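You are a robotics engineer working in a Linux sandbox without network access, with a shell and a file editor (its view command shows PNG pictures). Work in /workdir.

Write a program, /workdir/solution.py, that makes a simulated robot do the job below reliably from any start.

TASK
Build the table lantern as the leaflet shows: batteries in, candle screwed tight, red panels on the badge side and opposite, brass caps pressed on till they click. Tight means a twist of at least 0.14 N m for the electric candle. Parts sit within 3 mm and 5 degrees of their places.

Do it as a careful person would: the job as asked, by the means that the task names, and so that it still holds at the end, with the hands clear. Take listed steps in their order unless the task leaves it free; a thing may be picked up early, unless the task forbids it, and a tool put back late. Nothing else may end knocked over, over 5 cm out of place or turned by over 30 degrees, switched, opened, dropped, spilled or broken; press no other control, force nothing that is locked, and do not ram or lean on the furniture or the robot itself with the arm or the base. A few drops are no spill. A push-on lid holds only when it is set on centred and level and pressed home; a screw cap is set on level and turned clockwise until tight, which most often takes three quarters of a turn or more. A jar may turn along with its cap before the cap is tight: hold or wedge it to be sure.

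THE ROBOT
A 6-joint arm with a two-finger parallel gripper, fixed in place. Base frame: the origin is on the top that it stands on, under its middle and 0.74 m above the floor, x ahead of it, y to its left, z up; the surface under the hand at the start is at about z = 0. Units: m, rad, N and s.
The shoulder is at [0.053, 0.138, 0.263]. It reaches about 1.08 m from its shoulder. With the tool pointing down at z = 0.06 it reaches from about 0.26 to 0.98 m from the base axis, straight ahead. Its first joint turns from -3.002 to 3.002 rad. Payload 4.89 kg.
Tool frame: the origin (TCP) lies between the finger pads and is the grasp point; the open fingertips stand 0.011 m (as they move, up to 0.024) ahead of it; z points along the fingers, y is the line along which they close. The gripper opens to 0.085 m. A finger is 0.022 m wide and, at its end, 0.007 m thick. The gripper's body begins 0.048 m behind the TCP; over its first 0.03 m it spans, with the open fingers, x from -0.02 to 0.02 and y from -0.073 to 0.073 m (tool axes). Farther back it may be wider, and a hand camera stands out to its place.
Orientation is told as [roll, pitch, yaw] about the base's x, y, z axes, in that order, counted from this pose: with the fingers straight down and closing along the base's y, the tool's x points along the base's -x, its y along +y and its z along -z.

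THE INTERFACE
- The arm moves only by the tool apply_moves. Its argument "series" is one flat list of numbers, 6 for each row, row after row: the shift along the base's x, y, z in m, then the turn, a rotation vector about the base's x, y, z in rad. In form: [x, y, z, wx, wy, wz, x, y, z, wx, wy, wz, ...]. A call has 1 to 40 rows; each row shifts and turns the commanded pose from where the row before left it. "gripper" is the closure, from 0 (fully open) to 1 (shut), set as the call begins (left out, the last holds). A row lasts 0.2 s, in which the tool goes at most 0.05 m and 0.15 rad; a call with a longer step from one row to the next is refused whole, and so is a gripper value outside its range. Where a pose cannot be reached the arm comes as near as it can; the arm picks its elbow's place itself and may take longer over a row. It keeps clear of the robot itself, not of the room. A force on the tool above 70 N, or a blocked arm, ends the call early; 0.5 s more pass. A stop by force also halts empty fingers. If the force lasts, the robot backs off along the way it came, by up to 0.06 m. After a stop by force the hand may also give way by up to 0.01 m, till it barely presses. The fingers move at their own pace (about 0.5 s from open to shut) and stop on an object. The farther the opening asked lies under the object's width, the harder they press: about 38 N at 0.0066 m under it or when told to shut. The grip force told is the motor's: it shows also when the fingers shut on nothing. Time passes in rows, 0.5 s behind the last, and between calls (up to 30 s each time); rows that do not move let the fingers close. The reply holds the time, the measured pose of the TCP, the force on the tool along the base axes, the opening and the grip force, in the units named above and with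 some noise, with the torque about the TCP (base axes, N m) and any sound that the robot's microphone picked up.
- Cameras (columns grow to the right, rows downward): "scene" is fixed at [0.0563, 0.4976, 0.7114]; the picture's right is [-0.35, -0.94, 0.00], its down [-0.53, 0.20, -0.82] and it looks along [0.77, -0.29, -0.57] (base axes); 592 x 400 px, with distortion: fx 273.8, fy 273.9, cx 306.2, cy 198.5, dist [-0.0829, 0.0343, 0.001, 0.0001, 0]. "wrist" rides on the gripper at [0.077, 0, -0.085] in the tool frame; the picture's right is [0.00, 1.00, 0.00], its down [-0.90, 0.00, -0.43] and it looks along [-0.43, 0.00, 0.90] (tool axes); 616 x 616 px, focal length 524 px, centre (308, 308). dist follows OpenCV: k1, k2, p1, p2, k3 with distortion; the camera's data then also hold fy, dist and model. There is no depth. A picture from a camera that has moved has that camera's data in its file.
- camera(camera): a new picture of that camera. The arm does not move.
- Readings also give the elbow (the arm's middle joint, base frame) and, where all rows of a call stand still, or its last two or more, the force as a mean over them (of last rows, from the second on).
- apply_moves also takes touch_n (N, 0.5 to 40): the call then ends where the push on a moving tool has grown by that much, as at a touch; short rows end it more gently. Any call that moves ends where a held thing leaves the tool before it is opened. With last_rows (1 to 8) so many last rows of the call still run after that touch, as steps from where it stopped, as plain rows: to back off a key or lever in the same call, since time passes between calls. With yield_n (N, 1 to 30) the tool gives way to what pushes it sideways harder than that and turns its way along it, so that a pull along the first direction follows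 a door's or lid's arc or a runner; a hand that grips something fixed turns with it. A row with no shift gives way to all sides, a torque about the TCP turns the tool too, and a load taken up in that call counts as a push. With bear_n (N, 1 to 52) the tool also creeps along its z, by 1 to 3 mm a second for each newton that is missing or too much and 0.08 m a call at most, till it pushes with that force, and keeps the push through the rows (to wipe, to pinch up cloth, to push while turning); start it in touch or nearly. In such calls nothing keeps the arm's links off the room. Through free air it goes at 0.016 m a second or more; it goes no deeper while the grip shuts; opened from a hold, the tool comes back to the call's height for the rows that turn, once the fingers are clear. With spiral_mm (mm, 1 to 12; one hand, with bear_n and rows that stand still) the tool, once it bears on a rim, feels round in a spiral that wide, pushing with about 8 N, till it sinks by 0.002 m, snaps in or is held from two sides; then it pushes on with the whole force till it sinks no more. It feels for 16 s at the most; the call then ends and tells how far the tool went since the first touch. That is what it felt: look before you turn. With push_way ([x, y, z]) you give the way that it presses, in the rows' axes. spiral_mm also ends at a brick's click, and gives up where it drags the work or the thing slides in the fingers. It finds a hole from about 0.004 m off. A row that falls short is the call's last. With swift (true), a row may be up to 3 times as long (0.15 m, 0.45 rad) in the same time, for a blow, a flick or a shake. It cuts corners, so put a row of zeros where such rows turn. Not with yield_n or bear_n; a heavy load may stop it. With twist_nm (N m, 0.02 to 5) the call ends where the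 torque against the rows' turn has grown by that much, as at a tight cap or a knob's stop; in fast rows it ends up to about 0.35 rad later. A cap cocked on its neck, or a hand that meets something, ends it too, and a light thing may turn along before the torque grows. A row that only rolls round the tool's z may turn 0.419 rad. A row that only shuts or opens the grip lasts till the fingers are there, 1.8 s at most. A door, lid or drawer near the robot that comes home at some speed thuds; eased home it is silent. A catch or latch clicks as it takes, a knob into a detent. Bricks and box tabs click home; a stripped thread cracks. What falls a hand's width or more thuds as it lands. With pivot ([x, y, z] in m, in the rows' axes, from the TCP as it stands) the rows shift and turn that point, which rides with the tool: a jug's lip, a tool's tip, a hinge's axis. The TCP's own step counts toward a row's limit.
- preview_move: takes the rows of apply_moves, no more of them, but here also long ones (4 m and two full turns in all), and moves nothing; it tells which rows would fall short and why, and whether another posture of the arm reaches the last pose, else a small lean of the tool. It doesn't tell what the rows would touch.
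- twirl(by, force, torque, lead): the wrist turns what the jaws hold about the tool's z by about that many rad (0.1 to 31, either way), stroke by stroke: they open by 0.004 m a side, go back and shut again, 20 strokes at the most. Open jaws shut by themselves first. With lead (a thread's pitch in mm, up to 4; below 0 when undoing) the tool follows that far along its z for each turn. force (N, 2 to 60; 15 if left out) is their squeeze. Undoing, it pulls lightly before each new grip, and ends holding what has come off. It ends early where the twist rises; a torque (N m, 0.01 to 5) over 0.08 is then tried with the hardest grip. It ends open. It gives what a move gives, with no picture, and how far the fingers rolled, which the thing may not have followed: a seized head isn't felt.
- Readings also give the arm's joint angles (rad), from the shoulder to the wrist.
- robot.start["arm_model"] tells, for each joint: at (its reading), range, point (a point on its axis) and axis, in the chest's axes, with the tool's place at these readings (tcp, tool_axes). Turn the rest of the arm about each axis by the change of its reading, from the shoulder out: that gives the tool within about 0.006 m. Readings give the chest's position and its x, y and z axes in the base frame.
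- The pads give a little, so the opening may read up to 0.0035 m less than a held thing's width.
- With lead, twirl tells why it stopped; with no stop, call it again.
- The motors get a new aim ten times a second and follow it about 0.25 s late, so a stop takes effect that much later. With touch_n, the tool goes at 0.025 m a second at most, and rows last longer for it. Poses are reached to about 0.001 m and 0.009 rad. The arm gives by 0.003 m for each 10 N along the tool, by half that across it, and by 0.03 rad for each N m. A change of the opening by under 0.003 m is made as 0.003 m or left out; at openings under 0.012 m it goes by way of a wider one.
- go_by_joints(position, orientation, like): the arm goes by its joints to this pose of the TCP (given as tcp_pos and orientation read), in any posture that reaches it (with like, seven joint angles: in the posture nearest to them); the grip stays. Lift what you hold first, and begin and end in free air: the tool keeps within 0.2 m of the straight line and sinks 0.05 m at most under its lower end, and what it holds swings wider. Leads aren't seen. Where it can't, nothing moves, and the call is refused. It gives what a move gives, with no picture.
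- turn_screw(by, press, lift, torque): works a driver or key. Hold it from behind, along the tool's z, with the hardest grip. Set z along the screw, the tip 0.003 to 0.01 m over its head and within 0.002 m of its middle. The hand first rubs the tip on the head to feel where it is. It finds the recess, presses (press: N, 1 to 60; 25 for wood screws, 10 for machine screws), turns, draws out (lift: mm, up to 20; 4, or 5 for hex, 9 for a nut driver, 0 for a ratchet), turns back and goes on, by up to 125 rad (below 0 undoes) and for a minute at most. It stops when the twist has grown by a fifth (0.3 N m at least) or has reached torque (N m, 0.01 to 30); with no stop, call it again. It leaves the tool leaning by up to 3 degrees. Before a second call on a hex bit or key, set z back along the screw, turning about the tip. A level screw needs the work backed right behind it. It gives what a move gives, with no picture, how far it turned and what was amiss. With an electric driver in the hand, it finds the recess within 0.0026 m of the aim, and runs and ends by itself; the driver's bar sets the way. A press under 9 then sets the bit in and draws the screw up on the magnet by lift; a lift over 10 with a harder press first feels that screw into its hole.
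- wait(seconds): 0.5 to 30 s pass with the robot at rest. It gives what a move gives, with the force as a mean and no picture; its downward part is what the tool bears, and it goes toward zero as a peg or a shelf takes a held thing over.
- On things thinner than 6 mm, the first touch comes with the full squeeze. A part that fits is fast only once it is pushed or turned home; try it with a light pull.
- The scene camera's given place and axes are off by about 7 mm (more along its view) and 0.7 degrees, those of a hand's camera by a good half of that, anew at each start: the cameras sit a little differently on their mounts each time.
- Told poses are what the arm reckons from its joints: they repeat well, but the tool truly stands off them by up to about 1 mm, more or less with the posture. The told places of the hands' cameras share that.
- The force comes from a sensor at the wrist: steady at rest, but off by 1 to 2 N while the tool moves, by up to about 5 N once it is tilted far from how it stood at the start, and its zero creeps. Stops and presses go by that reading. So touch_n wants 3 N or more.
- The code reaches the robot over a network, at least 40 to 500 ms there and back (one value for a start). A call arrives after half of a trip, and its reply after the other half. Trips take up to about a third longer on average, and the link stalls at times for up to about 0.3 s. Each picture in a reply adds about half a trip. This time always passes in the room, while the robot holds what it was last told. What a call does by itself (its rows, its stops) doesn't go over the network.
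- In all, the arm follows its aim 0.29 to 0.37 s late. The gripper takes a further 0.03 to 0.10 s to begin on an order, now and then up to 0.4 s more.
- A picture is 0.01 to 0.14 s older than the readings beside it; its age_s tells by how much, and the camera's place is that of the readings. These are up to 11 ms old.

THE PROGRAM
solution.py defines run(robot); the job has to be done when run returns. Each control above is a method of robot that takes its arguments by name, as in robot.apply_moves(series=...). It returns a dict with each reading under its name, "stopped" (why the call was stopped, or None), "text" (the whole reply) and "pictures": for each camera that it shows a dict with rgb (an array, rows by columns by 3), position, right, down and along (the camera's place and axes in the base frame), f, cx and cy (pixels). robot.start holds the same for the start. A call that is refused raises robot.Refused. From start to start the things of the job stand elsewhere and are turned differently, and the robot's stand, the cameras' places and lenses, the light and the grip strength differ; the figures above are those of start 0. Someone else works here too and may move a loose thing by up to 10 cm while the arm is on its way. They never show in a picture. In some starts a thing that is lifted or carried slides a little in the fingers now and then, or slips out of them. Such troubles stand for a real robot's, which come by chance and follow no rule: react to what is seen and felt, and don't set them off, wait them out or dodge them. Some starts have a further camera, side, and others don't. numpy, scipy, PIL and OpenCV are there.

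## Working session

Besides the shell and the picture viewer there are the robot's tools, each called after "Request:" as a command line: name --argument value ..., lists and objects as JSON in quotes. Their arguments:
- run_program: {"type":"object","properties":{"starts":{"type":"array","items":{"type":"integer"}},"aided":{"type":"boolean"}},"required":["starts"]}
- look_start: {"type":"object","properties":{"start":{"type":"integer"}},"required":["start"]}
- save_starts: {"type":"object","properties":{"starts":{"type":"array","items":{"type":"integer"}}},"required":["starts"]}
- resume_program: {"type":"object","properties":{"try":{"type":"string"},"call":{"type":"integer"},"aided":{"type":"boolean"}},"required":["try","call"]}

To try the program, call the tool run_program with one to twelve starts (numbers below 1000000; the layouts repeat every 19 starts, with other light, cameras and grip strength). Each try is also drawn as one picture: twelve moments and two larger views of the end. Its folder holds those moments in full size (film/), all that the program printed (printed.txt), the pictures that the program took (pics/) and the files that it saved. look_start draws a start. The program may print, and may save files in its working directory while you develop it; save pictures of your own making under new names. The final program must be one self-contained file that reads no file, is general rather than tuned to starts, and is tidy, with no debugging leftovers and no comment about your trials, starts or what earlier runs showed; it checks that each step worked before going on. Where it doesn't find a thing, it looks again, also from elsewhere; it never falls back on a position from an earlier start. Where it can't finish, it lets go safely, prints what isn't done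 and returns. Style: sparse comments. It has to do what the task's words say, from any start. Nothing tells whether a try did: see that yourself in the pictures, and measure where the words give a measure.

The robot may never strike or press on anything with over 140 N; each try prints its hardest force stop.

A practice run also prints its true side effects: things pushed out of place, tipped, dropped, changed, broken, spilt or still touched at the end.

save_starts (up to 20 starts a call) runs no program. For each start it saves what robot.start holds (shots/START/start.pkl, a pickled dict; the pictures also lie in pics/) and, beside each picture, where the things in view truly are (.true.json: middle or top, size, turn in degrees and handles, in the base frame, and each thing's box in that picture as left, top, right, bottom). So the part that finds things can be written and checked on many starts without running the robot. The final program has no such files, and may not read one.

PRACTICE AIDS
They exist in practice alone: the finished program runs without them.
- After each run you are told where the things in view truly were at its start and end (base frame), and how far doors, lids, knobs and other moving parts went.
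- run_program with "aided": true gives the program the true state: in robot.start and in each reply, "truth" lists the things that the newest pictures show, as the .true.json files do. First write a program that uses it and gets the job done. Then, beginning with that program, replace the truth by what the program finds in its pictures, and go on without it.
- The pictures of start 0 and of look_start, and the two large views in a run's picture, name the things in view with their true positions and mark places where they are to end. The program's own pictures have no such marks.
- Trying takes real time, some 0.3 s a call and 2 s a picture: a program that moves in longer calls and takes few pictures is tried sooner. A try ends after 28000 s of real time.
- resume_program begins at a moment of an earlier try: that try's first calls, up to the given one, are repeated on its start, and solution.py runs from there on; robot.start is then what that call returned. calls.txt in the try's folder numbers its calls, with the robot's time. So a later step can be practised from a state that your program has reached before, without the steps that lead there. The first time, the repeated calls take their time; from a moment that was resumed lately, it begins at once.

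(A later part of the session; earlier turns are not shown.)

View /workdir/v/a.png

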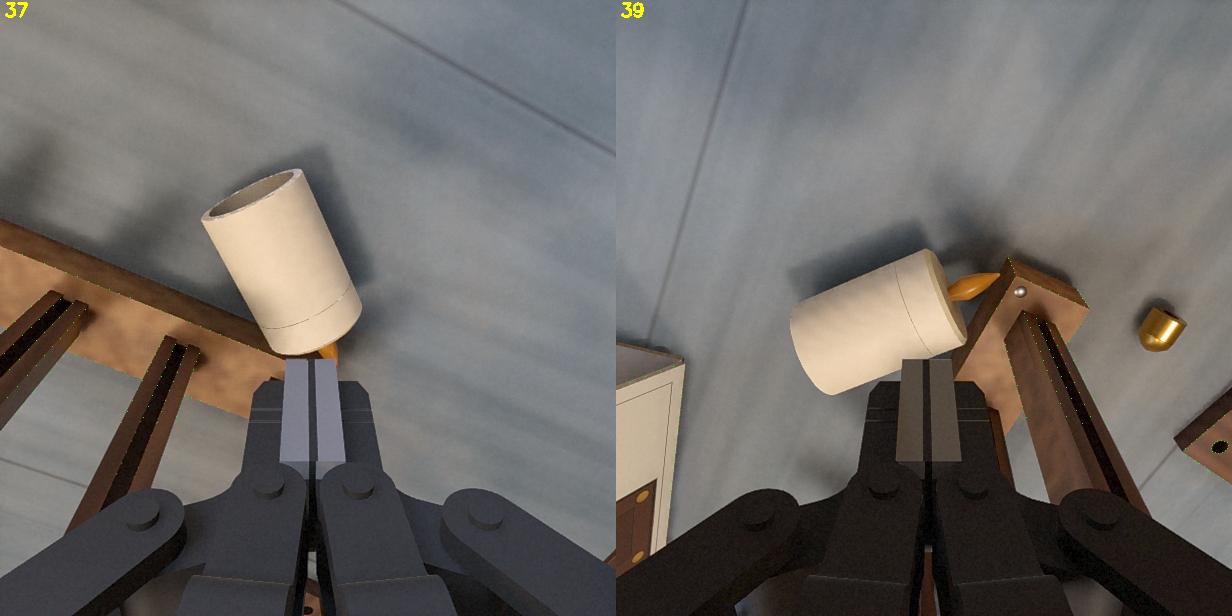

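```bash
cd /workdir && ls && wc -l src/*.py && cat build.py full.py lg.sh raw.sh
```

```text
base0.py
build.py
cal1.npy
d1.py
d2.py
d3.py
d4.py
d5.py
d6.py
dev.py
dims.py
dry.py
ed.py
full.py
harness.py
hd.py
lg.sh
log.txt
mont.py
o1.txt
o2.txt
pics
pk.py
probe_self.py
raw.sh
raw.txt
runs
s44.pkl
self2.pkl
shots
solution.py
src
src_bak_026
start0
sv.py
t1.py
t10.py
t11.py
t12.py
t13.py
t14.py
t15.py
t16.py
t17.py
t18.py
t19.py
t2.py
t20.py
t21.py
t22.py
t23.py
t24.py
t25.py
t26.py
t27.py
t28.py
t29.py
t3.py
t30.py
t31.py
t4.py
t5.py
t6.py
t7.py
t8.py
t9.py
v
why.py
wk.py
x1.py
x2.py
x3.py
x4.py
x5.py
   216 src/a_geom.py
   140 src/b_parts.py
   273 src/c_vision.py
   249 src/d_scene.py
   293 src/e_arm.py
    85 src/f_worker.py
   255 src/g_grips.py
    54 src/h_seats.py
   251 src/i_finder.py
   295 src/j_handler.py
   158 src/k_job.py
  2269 total
"""build.py [final | script.py [run_dir call]]"""
import glob,sys,pickle,re
s=''.join(open(f).read() for f in sorted(glob.glob('/workdir/src/[a-y]_*.py')))
a=sys.argv[1:]
if not a or a[0]=='final':
    s=''.join(l for l in s.splitlines(True) if not l.rstrip().endswith('# DEV'))
else:
    s+='\n\n'+open('/workdir/harness.py').read()
    if len(a)>1:
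        d=glob.glob(f'/workdir/runs/{a[1]}*')[0]; n=int(a[2])
        f=glob.glob(f'{d}/st{n:03d}.pkl'); st=pickle.load(open(f[0],'rb')) if f else pickle.load(open(f'{d}/v{n:03d}.pkl','rb'))['state']
        s+=f'\nSTATE={st!r}\nCALLS[0]={n}\n'
    else: s+='\nSTATE=None\n'
    s+=open(a[0]).read()
open('/workdir/solution.py','w').write(s)
def run(robot):
    w = Builder(Counted(robot))
    if STATE: restore(w, STATE)
    att = w.attempt; n = [0]
    def attempt(a, *k):
        r = att(a, *k); n[0] += w.unsettled and a == w.step
        if n[0] > 6: raise SystemError('dev stop')
        return r
    w.attempt = attempt
    try:
        w.build(); w.finish()
    except SystemError: pass
    except Exception:
        log(traceback.format_exc()); raise
    log('END', w.arm.reading['time_s'], time.process_time())
#!/bin/bash
# lg.sh run [grep]
cat runs/$1*/log.txt | grep -vE "^  [a-z]" | sed -E 's/^\[([0-9]+) [0-9]+s\] */\1 /; s/ +/ /g; s/\[ /[/g; s/ \]/]/g; s/mm r/r/g; s/-0([,)])/0\1/g; s/np.float64//g' | grep -E "${2:-.}"
#!/bin/bash
# raw.sh run from to
awk -v a=$2 -v b=$3 '$1>=a && $1<=b' runs/$1*/raw.txt | sed -E "s/joints allow a turn about the tool's z of: \[[^]]*\]//; s/ +/ /g; s/\[ /[/g; s/the force on the tool changed by as much as was asked; the commanded pose now lies on the row's line, as far along as the tool got/TOUCH/g; s/, /,/g; s/ None \|/|/; s/0\. 0\. 0\. *\]/]/; s/^([0-9]+) apply/\1/" | awk -F'|' '{ if (length($2)>12 && index($1, substr($2,3,30))>0) print $1; else print $0 }'
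```

```bash
cd /workdir && cat src/a_*.py src/b_*.py src/c_*.py
```

```text
"""Builds the table lantern, finding every part with the wrist camera."""
import collections
import contextlib
import copy
import functools
import itertools

import cv2
import numpy as np
from scipy import fft
from scipy.spatial.distance import cdist
from scipy.spatial.transform import Rotation

PI = np.pi
MM = 1e-3
EX, EY, EZ = np.eye(3)
DOWN = np.diag([-1.0, 1.0, -1.0])


# ---------------------------------------------------------------- poses

def rot(vector):
    return cv2.Rodrigues(np.asarray(vector, float))[0]


def rotvec(matrix):
    return Rotation.from_matrix(matrix).as_rotvec()


def pose(position=(0, 0, 0), axes=None):
    T = np.eye(4)
    T[:3, 3] = position
    if axes is not None:
        T[:3, :3] = axes
    return T


def turned(axis, angle):
    return pose(axes=rot(axis * angle))


def level(x, y, z, yaw=0.0):
    return pose((x, y, z), rot(EZ * yaw))


def shifted(T, by):
    return pose(T[:3, 3] + by, T[:3, :3])


def inverse(T):
    return pose(-T[:3, :3].T @ T[:3, 3], T[:3, :3].T)


def carry(T, points):
    return np.asarray(points) @ T[:3, :3].T + T[:3, 3]


def unit(v):
    return v / np.maximum(np.linalg.norm(v, axis=-1, keepdims=True), 1e-12)


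def heading(v):
    return np.arctan2(v[1], v[0])


def wrap(angle, period=2 * PI):
    return (angle + period / 2) % period - period / 2


def apart(A, B):
    """Distance and angle between two poses."""
    cosine = (np.sum(A[:3, :3] * B[:3, :3]) - 1) / 2
    return np.linalg.norm(A[:3, 3] - B[:3, 3]), np.arccos(np.clip(cosine, -1, 1))


def near(A, B, distance, angle):
    return bool(np.all(np.less(apart(A, B), (distance, angle))))


def between(A, B, steps):
    turn = rotvec(B[:3, :3] @ A[:3, :3].T)
    return [pose(A[:3, 3] + (B[:3, 3] - A[:3, 3]) * t, rot(turn * t) @ A[:3, :3])
            for t in np.arange(1, steps + 1) / steps]


# ---------------------------------------------------------------- shapes

class Shape:
    """Visible edges and solid bodies of a thing. Built in mm, kept in m."""

    def __init__(self, spacing=4.0, berth=0.0, least=2):
        self.spacing, self.least = spacing, least
        self.berth = berth * MM
        self.edges = np.zeros((0, 4, 3))
        self.rings = np.zeros((0, 3))
        self.boxes = []
        self.drums = []

    def _add(self, points, tangents, face, other):
        rows = np.stack(np.broadcast_arrays(points * MM, tangents, face, other), axis=1)
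        self.edges = np.concatenate([self.edges, rows])

    def _marks(self, length, least):
        n = max(least, int(length / self.spacing + 0.37))
        return (np.arange(n) + 0.75) / (n + 0.5)

    def line(self, a, b, face, other=None):
        a, b = np.array(a, float), np.array(b, float)
        t = self._marks(np.linalg.norm(b - a), self.least)[:, None]
        self._add(a + (b - a) * t, unit(b - a), face, face if other is None else other)
        return self

    def patch(self, centre, u, v):
        """A rectangle with half sides u and v, seen from the side of u x v."""
        c, u, v = (np.array(a, float) for a in (centre, u, v))
        corners = [c - u - v, c + u - v, c + u + v, c - u + v]
        for k in range(4):
            self.line(corners[k - 1], corners[k], unit(np.cross(u, v)))
        return self

    def circle(self, centre, radius, face=1, rim=False):
        n = max(14, int(2 * PI * radius / self.spacing))
        a = np.arange(n) * 2 * PI / n
        out = np.c_[np.cos(a), np.sin(a), 0 * a]
        self._add(centre + radius * out, np.cross(EZ, out), EZ * face, out if rim else EZ * face)
        return self

    def solid(self, low, high):
        self.boxes.append((np.array(low) * MM, np.array(high) * MM))
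        return self

    def block(self, low, high, foot=True):
        ends = np.array([low, high], float)
        for k, s, t in itertools.product(range(3), (0, 1), (0, 1)):
            i, j = (k + 1) % 3, (k + 2) % 3
            a, b = ends.copy()
            a[i] = b[i] = ends[s, i]
            a[j] = b[j] = ends[t, j]
            if foot or b[2] > low[2]:
                self.line(a, b, np.eye(3)[i] * (2 * s - 1), np.eye(3)[j] * (2 * t - 1))
        return self.solid(low, high)

    def lathe(self, profile):
        """The outline of a body turned about z, from (z, radius) pairs."""
        for (z0, r0), (z1, r1) in zip(profile, profile[1:]):
            t = self._marks(np.hypot(z1 - z0, r1 - r0), 1)
            rows = np.c_[(z0 + (z1 - z0) * t) * MM, (r0 + (r1 - r0) * t) * MM, 0 * t + (r1 - r0) / (z1 - z0)]
            self.rings = np.concatenate([self.rings, rows])
        return self

    def drum(self, z0, z1, radius):
        self.drums.append((z0 * MM, z1 * MM, radius * MM))
        return self

    def outline(self, eye):
        """Edge points, their tangents and whether they face the eye."""
        points, tangents = self.edges[:, 0], self.edges[:, 1]
        sight = unit(eye - points)
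        a, b = (np.sum(sight * self.edges[:, k], axis=1) for k in (2, 3))
        parts = [(points, tangents, np.maximum(a, b) > 0.06)]
        z, r, slope = self.rings.T
        cosine = (r + slope * (eye[2] - z)) / max(np.hypot(eye[0], eye[1]), 1e-6)
        for side in (-1, 1):
            angle = heading(eye) + side * np.arccos(np.clip(cosine, -1, 1))
            rim = np.c_[r * np.cos(angle), r * np.sin(angle), z]
            normal = np.c_[np.cos(angle), np.sin(angle), -slope]
            parts.append((rim, unit(np.cross(eye - rim, normal)), np.abs(cosine) < 0.98))
        return [np.concatenate(p) for p in zip(*parts)]

    def hides(self, eye, points, grow):
        """Which points lie behind the bodies, each grown by that much."""
        ray = points - eye
        ray = np.where(np.abs(ray) < 1e-9, 1e-9, ray)
        hidden = np.zeros(len(points), bool)
        for low, high in self.boxes:
            a, b = (low - grow - eye) / ray, (high + grow - eye) / ray
            enter, leave = np.minimum(a, b).max(1), np.maximum(a, b).min(1)
            hidden |= (enter < leave) & (enter < 1) & (leave > 0)
        for z0, z1, radius in self.drums:
            a, b = (z0 - grow - eye[2]) / ray[:, 2], (z1 + grow - eye[2]) / ray[:, 2]
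            square = np.sum(ray[:, :2] ** 2, axis=1)
            middle = -(ray[:, :2] @ eye[:2]) / square
            half = np.sqrt(np.maximum(middle ** 2 - (eye[:2] @ eye[:2] - (radius + grow) ** 2) / square, 0))
            enter = np.maximum(np.minimum(a, b), middle - half)
            leave = np.minimum(np.maximum(a, b), middle + half)
            hidden |= (enter < leave) & (enter < 1) & (leave > 0)
        return hidden

    def distance(self, points):
        """Signed distance of points from the bodies."""
        gaps = [np.maximum(low - points, points - high) for low, high in self.boxes]
        for z0, z1, radius in self.drums:
            gaps.append(np.c_[np.hypot(points[:, 0], points[:, 1]) - radius,
                              np.maximum(z0 - points[:, 2], points[:, 2] - z1)])
        each = [np.linalg.norm(np.maximum(g, 0), axis=1) + np.minimum(g.max(1), 0) for g in gaps]
        return np.min(each, axis=0) - self.berth

    def bounds(self):
        ends = [e for box in self.boxes for e in box]
        ends += [e for z0, z1, r in self.drums for e in ((-r, -r, z0), (r, r, z1))]
        return np.min(ends, axis=0), np.max(ends, axis=0)

    def radius(self):
        return np.linalg.norm(self.bounds[1] - self.bounds[0]) / 2

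    def cloud(self):
        """Points spread over the bodies."""
        points = []
        for low, high in self.boxes:
            points += itertools.product(*[np.linspace(a, b, 2 + int((b - a) / 0.018)) for a, b in zip(low, high)])
        for z0, z1, r in self.drums:
            points += [(r * np.cos(a), r * np.sin(a), z) for a in np.arange(8) * PI / 4 for z in np.linspace(z0, z1, 3)]
        return np.array(points)


CORNERS = ((-1, -1), (1, -1), (1, 1), (-1, 1))


def base_shape():
    s = Shape(3.5).patch((0, 0, 35), 75 * EX, 75 * EY).solid((-75, -75, 0), (75, 75, 35))
    s.solid((-78, -78, 0), (78, 78, 10)).circle((0, 0, 55), 19.65).drum(35, 55, 19.5)
    for a, b in CORNERS:
        s.patch((58 * a, 58 * b, 35), 6.05 * EX, 6.05 * EY)
    for a in (-1, 1):
        s.patch((8.35 * a, 0, 55), 7.27 * EX, 7.27 * EY)
    return s


def frame_shape():
    s = Shape().solid((-48, -7, 39), (48, 7, 51)).patch((0, 0, 12), 73 * EX, 73 * EY)
    s.solid((-47, -6, 0), (47, 6, 12))
    for a in (-1, 1):
        s.patch((0, 26.5 * a, 12), 47 * EX, 20.5 * EY).solid((42 * a - 5, -6, 12), (42 * a + 5, 6, 40))
        s.solid((60 * a - 13, -73, 0), (60 * a + 13, 73, 12)).solid((-73, 60 * a - 13, 0), (73, 60 * a + 13, 12))
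    for a, b in CORNERS:
        s.circle((58 * a, 58 * b, 12), 4.5)
    return s


def post_shape():
    """The grooves open toward +x and +y."""
    s = Shape(2.5).lathe([(171, 3.9), (191.8, 3.9), (194, 1.9)]).circle((0, 0, 194), 1.9)
    s.drum(171, 191.8, 3.9).drum(171, 194, 1.9).block((-5.8, -5.8, 0), (5.8, 5.8, 21))
    g = 2.75
    section = [(-9, -9), (9, -9), (9, -g), (4, -g), (4, g), (9, g), (9, 9), (g, 9), (g, 4), (-g, 4), (-g, 9), (-9, 9)]
    for k, corner in enumerate(section):
        s.line((*section[k - 1], 171), (*corner, 171), EZ)
    s.spacing = 7
    for a, b in CORNERS:
        s.line((9 * a, 9 * b, 21), (9 * a, 9 * b, 171), a * EX, b * EY)
    for a in (-g, g):
        s.line((9, a, 21), (9, a, 171), EX).line((a, 9, 21), (a, 9, 171), EY)
    return s.solid((-9, -9, 21), (9, 9, 171))


def candle_shape():
    s = Shape(3).lathe([(0, 24), (68.5, 24)]).lathe([(70, 3), (78, 5.6), (94.5, 0.7)])
    s.circle((0, 0, 0), 24, -1, True).circle((0, 0, 0), 20, -1).circle((0, 0, 70), 23, 1, True)
    return s.drum(0, 68.5, 24).drum(0, 70, 22.5).drum(70, 86, 3).drum(70, 95, 0.6)


def cap_shape():
    dome = [(12.2 + 8.9 * np.sin(a), 8.9 * np.cos(a)) for a in np.linspace(0, 1.55, 12)]
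    s = Shape(1.5).lathe([(0, 8.9)] + dome).circle((0, 0, 0), 8.9, -1, True).circle((0, 0, 0), 4, -1)
    return s.circle((0, 0, 12), 8.9, 0, True).drum(0, 13, 8.9).drum(0, 18, 6.5).drum(0, 20.7, 2.5)


def battery_shape():
    s = Shape(1.6).lathe([(0, 6.95), (48.6, 6.85)]).circle((0, 0, 0), 6.9, -1, True).circle((0, 0, 34.8), 6.85, 0, True)
    s.circle((0, 0, 48.9), 6.55, 1, True).circle((0, 0, 50.1), 2.4, 1, True)
    return s.drum(0, 48.9, 6.85).drum(0, 50.3, 2.5)


def leaflet_shape():
    """The sheet leans back from its lower edge on the x axis toward +y."""
    low, high = np.array([0, 0, 5]), np.array([0, 149, 264])
    s = Shape(8, berth=4).patch((low + high) / 2, 210 * EX, (high - low) / 2)
    s.line(high - 210 * EX, high + 210 * EX, EZ).solid((-209, 0, 0), (209, 175, 4))
    for t in np.arange(1, 11) / 10:
        s.solid((-209, 149 * t + 1, 0), (209, 175 if t < 0.15 else 153, 4 + 259 * t))
    return s


def slab(length, width, height, spacing=4.0, foot=True):
    return Shape(spacing, least=9 if foot else 2).block((-length / 2, -width / 2, 0), (length / 2, width / 2, height), foot)


SHAPES = {
    "base": base_shape(), "frame": frame_shape(), "post": post_shape(), "candle": candle_shape(),
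    "cap": cap_shape(), "battery": battery_shape(), "leaflet": leaflet_shape(),
    "panel": slab(107, 5, 112), "strip": slab(107, 5, 37, 3),
    "post rack": slab(210, 40, 26, 5, False), "panel rack": slab(210, 128, 18, 5, False),
    "strip rack": slab(210, 128, 14, 5, False), "holder": slab(80, 32, 16, 4, False),
}
FRAME_HANDLE = Shape(2).block((-47.4, -6.4, 39.6), (47.4, 6.4, 50.4))


class Assembly(Shape):
    """Shapes at their seats, as one."""

    def __init__(self, members):
        super().__init__()
        self.members = [(shape, seat, inverse(seat)) for shape, seat in members]
        self.bounds = members[0][0].bounds

    def outline(self, eye):
        parts = []
        for shape, seat, back in self.members:
            points, tangents, facing = shape.outline(carry(back, eye))
            parts.append((carry(seat, points), tangents @ seat[:3, :3].T, facing))
        return [np.concatenate(p) for p in zip(*parts)]

    def hides(self, eye, points, grow):
        return np.any([shape.hides(carry(back, eye), carry(back, points), grow) for shape, _, back in self.members], 0)


class Thing:
    def __init__(self, kind, place):
        self.kind, self.shape, self.pose = kind, SHAPES[kind], place
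        self.seat = None
        self.red = self.secured = False

    @property
    def racked(self):
        return self.kind in ("post", "panel", "strip") and self.upright

    @property
    def way_up(self):
        return self.pose[:3, 2] if self.racked else EZ

    @property
    def centre(self):
        return carry(self.pose, np.mean(self.shape.bounds, axis=0))

    @property
    def upright(self):
        return self.pose[2, 2] > 0.9


def fingertip(width):
    """How far the fingertips stand ahead of the TCP at this opening."""
    return np.sqrt(0.057 ** 2 - (width / 2 - 0.0061) ** 2) - 0.0327


@functools.cache
def hand_shape(width):
    """What the fingers hide from the camera at an opening given in mm."""
    s, tip = Shape(), fingertip(width * MM) / MM
    for side in (-1, 1):
        for x, inner, outer, back, front in ((11, 1, 7, 38, 0), (12, 3, 14, 45, 7), (19, 1, 32, 90, 40)):
            y = sorted((side * (width / 2 + inner), side * (width / 2 + outer)))
            s.solid((-x, y[0], tip - back), (x, y[1], tip - front))
    return s


# ---------------------------------------------------------------- vision

CHANCE = 0.3
ON_TABLE = (0.01, 0.01, 0, 0, 0, 0.2)


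class Lens:
    """How the wrist camera truly sits, relative to its told place, and its colour cast."""

    def __init__(self):
        self.error = np.eye(4)
        self.cast = np.zeros(3, np.float32)


def told_pose(picture):
    u, _, v = np.linalg.svd(np.c_[picture["right"], picture["down"], picture["along"]])
    return pose(picture["position"], u @ v)


def gradients(image):
    return [cv2.Sobel(image, cv2.CV_32F, *order, scale=1 / 8) for order in ((1, 0), (0, 1))]


def edge_field(image, blur, floor):
    """Edge directions as doubled angles, with a length near 1 on any clear edge."""
    gx, gy = gradients(cv2.GaussianBlur(np.log(image + np.float32(15)), (0, 0), blur))
    xx, yy, xy = (gx * gx).sum(2), (gy * gy).sum(2), (gx * gy).sum(2)
    return np.dstack([xx - yy, 2 * xy]) / (xx + yy + floor ** 2)[..., None]


def sample(image, pixels):
    grid = np.asarray(pixels, np.float32)
    flat = grid.reshape(grid.shape[0], -1, 2)
    found = cv2.remap(image, flat, None, cv2.INTER_LINEAR, borderMode=cv2.BORDER_REPLICATE)
    return found.reshape(grid.shape[:-1] + image.shape[2:])


class View:
    def __init__(self, picture, lens, tool, width, load=()):
        self.rgb = np.ascontiguousarray(picture["rgb"], np.uint8)
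        self.told, self.lens, self.tool, self.load = told_pose(picture), lens, tool, load
        self.hand = hand_shape(round(width / MM))
        self.focal = picture["f"]
        self.middle = np.array([picture["cx"], picture["cy"]]) - 0.5
        self.size = np.array(self.rgb.shape[1::-1])

    @property
    def pose(self):
        return self.told @ self.lens.error

    def smooth(self):
        return cv2.GaussianBlur(self.rgb.astype(np.float32), (0, 0), 0.7)

    def slopes(self):
        return gradients(self.smooth)

    def field(self):
        return edge_field(self.rgb, 1.5, 0.04)

    def logs(self):
        return np.log(cv2.GaussianBlur(self.smooth, (0, 0), 0.8) + 6)

    @property
    def tints(self):
        """Log colours with the table's own colour taken out."""
        return self.logs - self.lens.cast

    def project(self, points):
        local = carry(inverse(self.pose), points)
        return local[..., :2] / np.maximum(local[..., 2:], 1e-3) * self.focal + self.middle

    def hit(self, pixel, z):
        T = self.pose
        ray = T[:3, :3] @ np.r_[(pixel - self.middle) / self.focal, 1]
        return T[:3, 3] + ray * (z - T[2, 3]) / min(ray[2], -1e-3)

    def sees(self, points, things=()):
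        eye, pixels = self.pose[:3, 3], self.project(points)
        seen = np.all((pixels > 3) & (pixels < self.size - 4), axis=1)
        if seen.any():
            back, rest = inverse(self.tool), points[seen]
            behind_hand = self.hand.hides(carry(back, eye), carry(back, rest), 0.0012)
            seen[seen] = ~behind_hand & ~covered(eye, rest, [*things, *self.load])
        return seen

    def without_load(self):
        bare = copy.copy(self)
        bare.load = ()
        return bare


def covered(eye, points, things):
    hidden = np.zeros(len(points), bool)
    middle = points.mean(0)
    sight, spread = middle - eye, np.linalg.norm(points - middle, axis=1).max()
    for thing in things:
        off = thing.centre - eye
        if np.linalg.norm(off - sight * np.clip(off @ sight / (sight @ sight), 0, 1)) < spread + thing.shape.radius:
            back = inverse(thing.pose)
            hidden |= thing.shape.hides(carry(back, eye), carry(back, points), 0.001)
    return hidden


def visible_edges(shape, T, view, things):
    """Edge points in the room, their pixels and their normals in the picture."""
    eye = carry(inverse(T), view.pose[:3, 3])
    points, tangents, facing = shape.outline(eye)
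    keep = facing & ~shape.hides(eye, points, -0.0003)
    points, tangents = carry(T, points[keep]), tangents[keep] @ T[:3, :3].T
    keep = view.sees(points, things)
    points, tangents = points[keep], tangents[keep]
    pixels = view.project(points)
    along = unit(view.project(points + 1e-4 * tangents) - pixels)
    return points, pixels, along[:, ::-1] * (1, -1)


def likeness(shape, T, views, things, shifts):
    """A quick, tolerant measure of how well the pictures show the shape at each shift."""
    total, count = np.zeros(len(shifts)), 10
    for view in views:
        points, _, n = visible_edges(shape, T, view, things)
        if len(points):
            field = sample(view.field, view.project(points + shifts[:, None]))
            total += np.sum(field * np.c_[n[:, 0] ** 2 - n[:, 1] ** 2, 2 * n[:, 0] * n[:, 1]], axis=(1, 2))
            count += len(points)
    return total / count


def likeliest(shape, poses, views, things, span=0.0, step=0.002, axes=(EX, EY)):
    """The poses, each shifted to suit the pictures, the best first."""
    marks = np.arange(-round(span / step), round(span / step) + 1) * step
    shifts = np.array(list(itertools.product(marks, repeat=len(axes)))) @ np.array(axes)
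    scores = [likeness(shape, T, views, things, shifts) for T in poses]
    return [shifted(poses[k], shifts[scores[k].argmax()]) for k in np.argsort([-s.max() for s in scores])]


def tint_at(points, views, things):
    """The tints of all these points, from every view that shows them."""
    return np.concatenate([sample(v.tints, v.project(points))[v.sees(points, things)] for v in views])


def nearby_edges(view, pixels, normals, reach):
    """Offsets and weights of the picture's edges along each normal."""
    steps = np.arange(-reach - 1, reach + 2)
    line = pixels[:, None] + normals[:, None] * steps[:, None]
    gx, gy = (sample(g, line) for g in view.slopes)
    nx, ny = normals[:, 0, None, None], normals[:, 1, None, None]
    across, along = np.linalg.norm(gx * nx + gy * ny, axis=2), np.linalg.norm(gx * ny - gy * nx, axis=2)
    a, b, c = across[:, :-2], across[:, 1:-1], across[:, 2:]
    contrast = b / (sample(view.smooth, line)[:, 1:-1].mean(2) + 30)
    peak = (b >= a) & (b > c) & (b > 1.6 * along[:, 1:-1]) & (contrast > 0.025)
    offsets = steps[1:-1] + np.where(peak, 0.5 * (a - c) / np.minimum(a - 2 * b + c, -1e-6), 0)
    return offsets, peak * contrast ** 2 / (contrast ** 2 + 0.06 ** 2)


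class Fit:
    """A pose, the share of its edge points that the pictures bear out, and how far that is beyond chance."""

    def __init__(self, place, score, count):
        self.pose, self.score, self.count = place, score, count
        self.support = (score - CHANCE) * np.sqrt(count)


def fit(shape, T, views, spread, things=(), pivot=None, reach=0.004, lens=None):
    """Moves the shape until its edges lie on the pictures' edges.

    spread is the expected error along and about the axes of the pivot pose.
    With a lens, the camera's mounting error is solved for as well.
    """
    if pivot is None:
        pivot = pose(carry(T, np.mean(shape.bounds, axis=0)))
    spread = np.r_[spread, [0.005] * 3 + [0.01] * 3] if lens else np.array(spread, float)
    moved = np.zeros(len(spread))
    for share in (1, 0.6, 0.35, 0.2, 0, 0):
        rows, offsets, weights, scales = [], [], [], []
        for view in views:
            points, pixels, normals = visible_edges(shape, T, view, things)
            if not len(points):
                continue
            C = view.pose
            local = carry(inverse(C), points)
            pull = np.c_[normals, -np.sum(normals * local[:, :2], axis=1) / local[:, 2]] * view.focal / local[:, 2:]
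            pull = pull @ C[:3, :3].T
            frames = [(pivot, 1), (C, -1)] if lens else [(pivot, 1)]
            rows.append(np.hstack([s * np.c_[pull @ F[:3, :3], np.cross(points - F[:3, 3], pull) @ F[:3, :3]]
                                   for F, s in frames]) * spread)
            span = int(np.clip(share * reach * view.focal / np.median(local[:, 2]), 2, 30))
            for found, store in zip(nearby_edges(view, pixels, normals, span), (offsets, weights)):
                store.append(np.pad(found, ((0, 0), (0, 61 - found.shape[1]))))
            scales.append(np.full(len(points), span))
        if sum(map(len, rows)) < 8:
            return Fit(T, 0.0, 0)
        J, offsets, weights, scales = map(np.concatenate, (rows, offsets, weights, scales))
        best = np.argsort(-weights, axis=1)[:, :5]
        offsets, weights = (np.take_along_axis(a, best, 1) for a in (offsets, weights))
        step, index = np.zeros(len(spread)), np.arange(len(J))
        for narrowing in (0.7, 0.6, 0.5, 0.4, 0.35, 0.35):
            width = scales * narrowing
            belief = weights * np.exp(-0.5 * ((offsets - (J @ step)[:, None]) / width[:, None]) ** 2)
            chosen = belief.argmax(1)
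            w = belief[index, chosen] / (1 + width)
            step = np.linalg.solve((J.T * w) @ J + np.eye(len(step)), (J.T * w) @ offsets[index, chosen] - moved)
        moved += step
        step = step * spread
        after = pivot @ pose(step[:3], rot(step[3:6]))
        T, pivot = after @ inverse(pivot) @ T, after
        if lens:
            lens.error = lens.error @ pose(step[6:9], rot(step[9:]))
    return Fit(T, float(np.mean(np.max(weights * np.exp(-0.5 * (offsets / 1.1) ** 2), axis=1))), len(J))


class Plan:
    """The edges of several views, laid onto level planes."""
    CELL = 0.002

    def __init__(self, views, low, high):
        self.views, self.low = views, np.array(low)
        self.size = [fft.next_fast_len(int(n), True) for n in (np.array(high) - low)[::-1] / self.CELL]
        self.layers = {}

    def layer(self, z):
        key = round(z / MM)
        if key not in self.layers:
            total, count = 0, 0.5
            for view in self.views:
                C = inverse(view.pose)
                K = np.array([[view.focal, 0, view.middle[0]], [0, view.focal, view.middle[1]], [0, 0, 1]])
                H = K @ np.c_[C[:3, :2] * self.CELL, carry(C, (*self.low, z))]
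                flat = cv2.warpPerspective(view.smooth, H, self.size[::-1], borderMode=cv2.BORDER_REPLICATE,
                                           flags=cv2.INTER_LINEAR | cv2.WARP_INVERSE_MAP)
                y, x = np.mgrid[2:self.size[0]:4, 2:self.size[1]:4]
                spots = np.c_[self.low + np.c_[x.ravel(), y.ravel()] * self.CELL, np.full(x.size, z)]
                seen = cv2.erode(view.sees(spots).reshape(x.shape).astype(np.float32), None)
                seen = cv2.resize(seen, self.size[::-1])[..., None]
                total, count = total + seen * edge_field(flat, 0.9, 0.06), count + seen
            self.layers[key] = fft.rfft2(total / count, axes=(0, 1))
        return self.layers[key]

    def matches(self, shape, rest, turn, count):
        """The likeliest places of a shape that rests in this way, turned by up to that much."""
        eye = carry(inverse(rest), 9 * EZ)
        points, tangents, facing = shape.outline(eye)
        facing &= ~shape.hides(eye, points, -0.0003)
        points, tangents = carry(rest, points), tangents @ rest[:3, :3].T
        keep = facing & (np.abs(tangents[:, 2]) < 0.1)
        points, angles = points[keep], np.arctan2(tangents[keep, 1], tangents[keep, 0]) + PI / 2
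        heights = np.round(points[:, 2], 3)
        levels = [z for z in np.unique(heights) if np.mean(heights == z) > 0.12]
        best, best_yaw = np.full(self.size, -9.0), np.zeros(self.size)
        for yaw in np.arange(0, turn, max(0.005 / shape.radius, 0.035)):
            cells = np.round(points @ rot(EZ * yaw).T / self.CELL).astype(int)
            votes = np.c_[np.cos(2 * (angles + yaw)), np.sin(2 * (angles + yaw))]
            spectrum = 0
            for z in levels:
                pattern, at = np.zeros((*self.size, 2), np.float32), heights == z
                np.add.at(pattern, (-cells[at, 1] % self.size[0], -cells[at, 0] % self.size[1]), votes[at])
                product = fft.rfft2(pattern, axes=(0, 1)) * self.layer(z)
                spectrum = spectrum + product[..., 0] + product[..., 1]
            score = fft.irfft2(spectrum, self.size) / len(points)
            best_yaw[score > best] = yaw
            best = np.maximum(best, score)
        found = []
        for _ in range(count):
            y, x = np.unravel_index(best.argmax(), best.shape)
            found.append(level(*(self.low + np.array([x, y]) * self.CELL), 0, best_yaw[y, x]) @ rest)
            cv2.circle(best, (int(x), int(y)), int(0.25 * shape.radius / self.CELL), -9.0, -1)
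        return found
```

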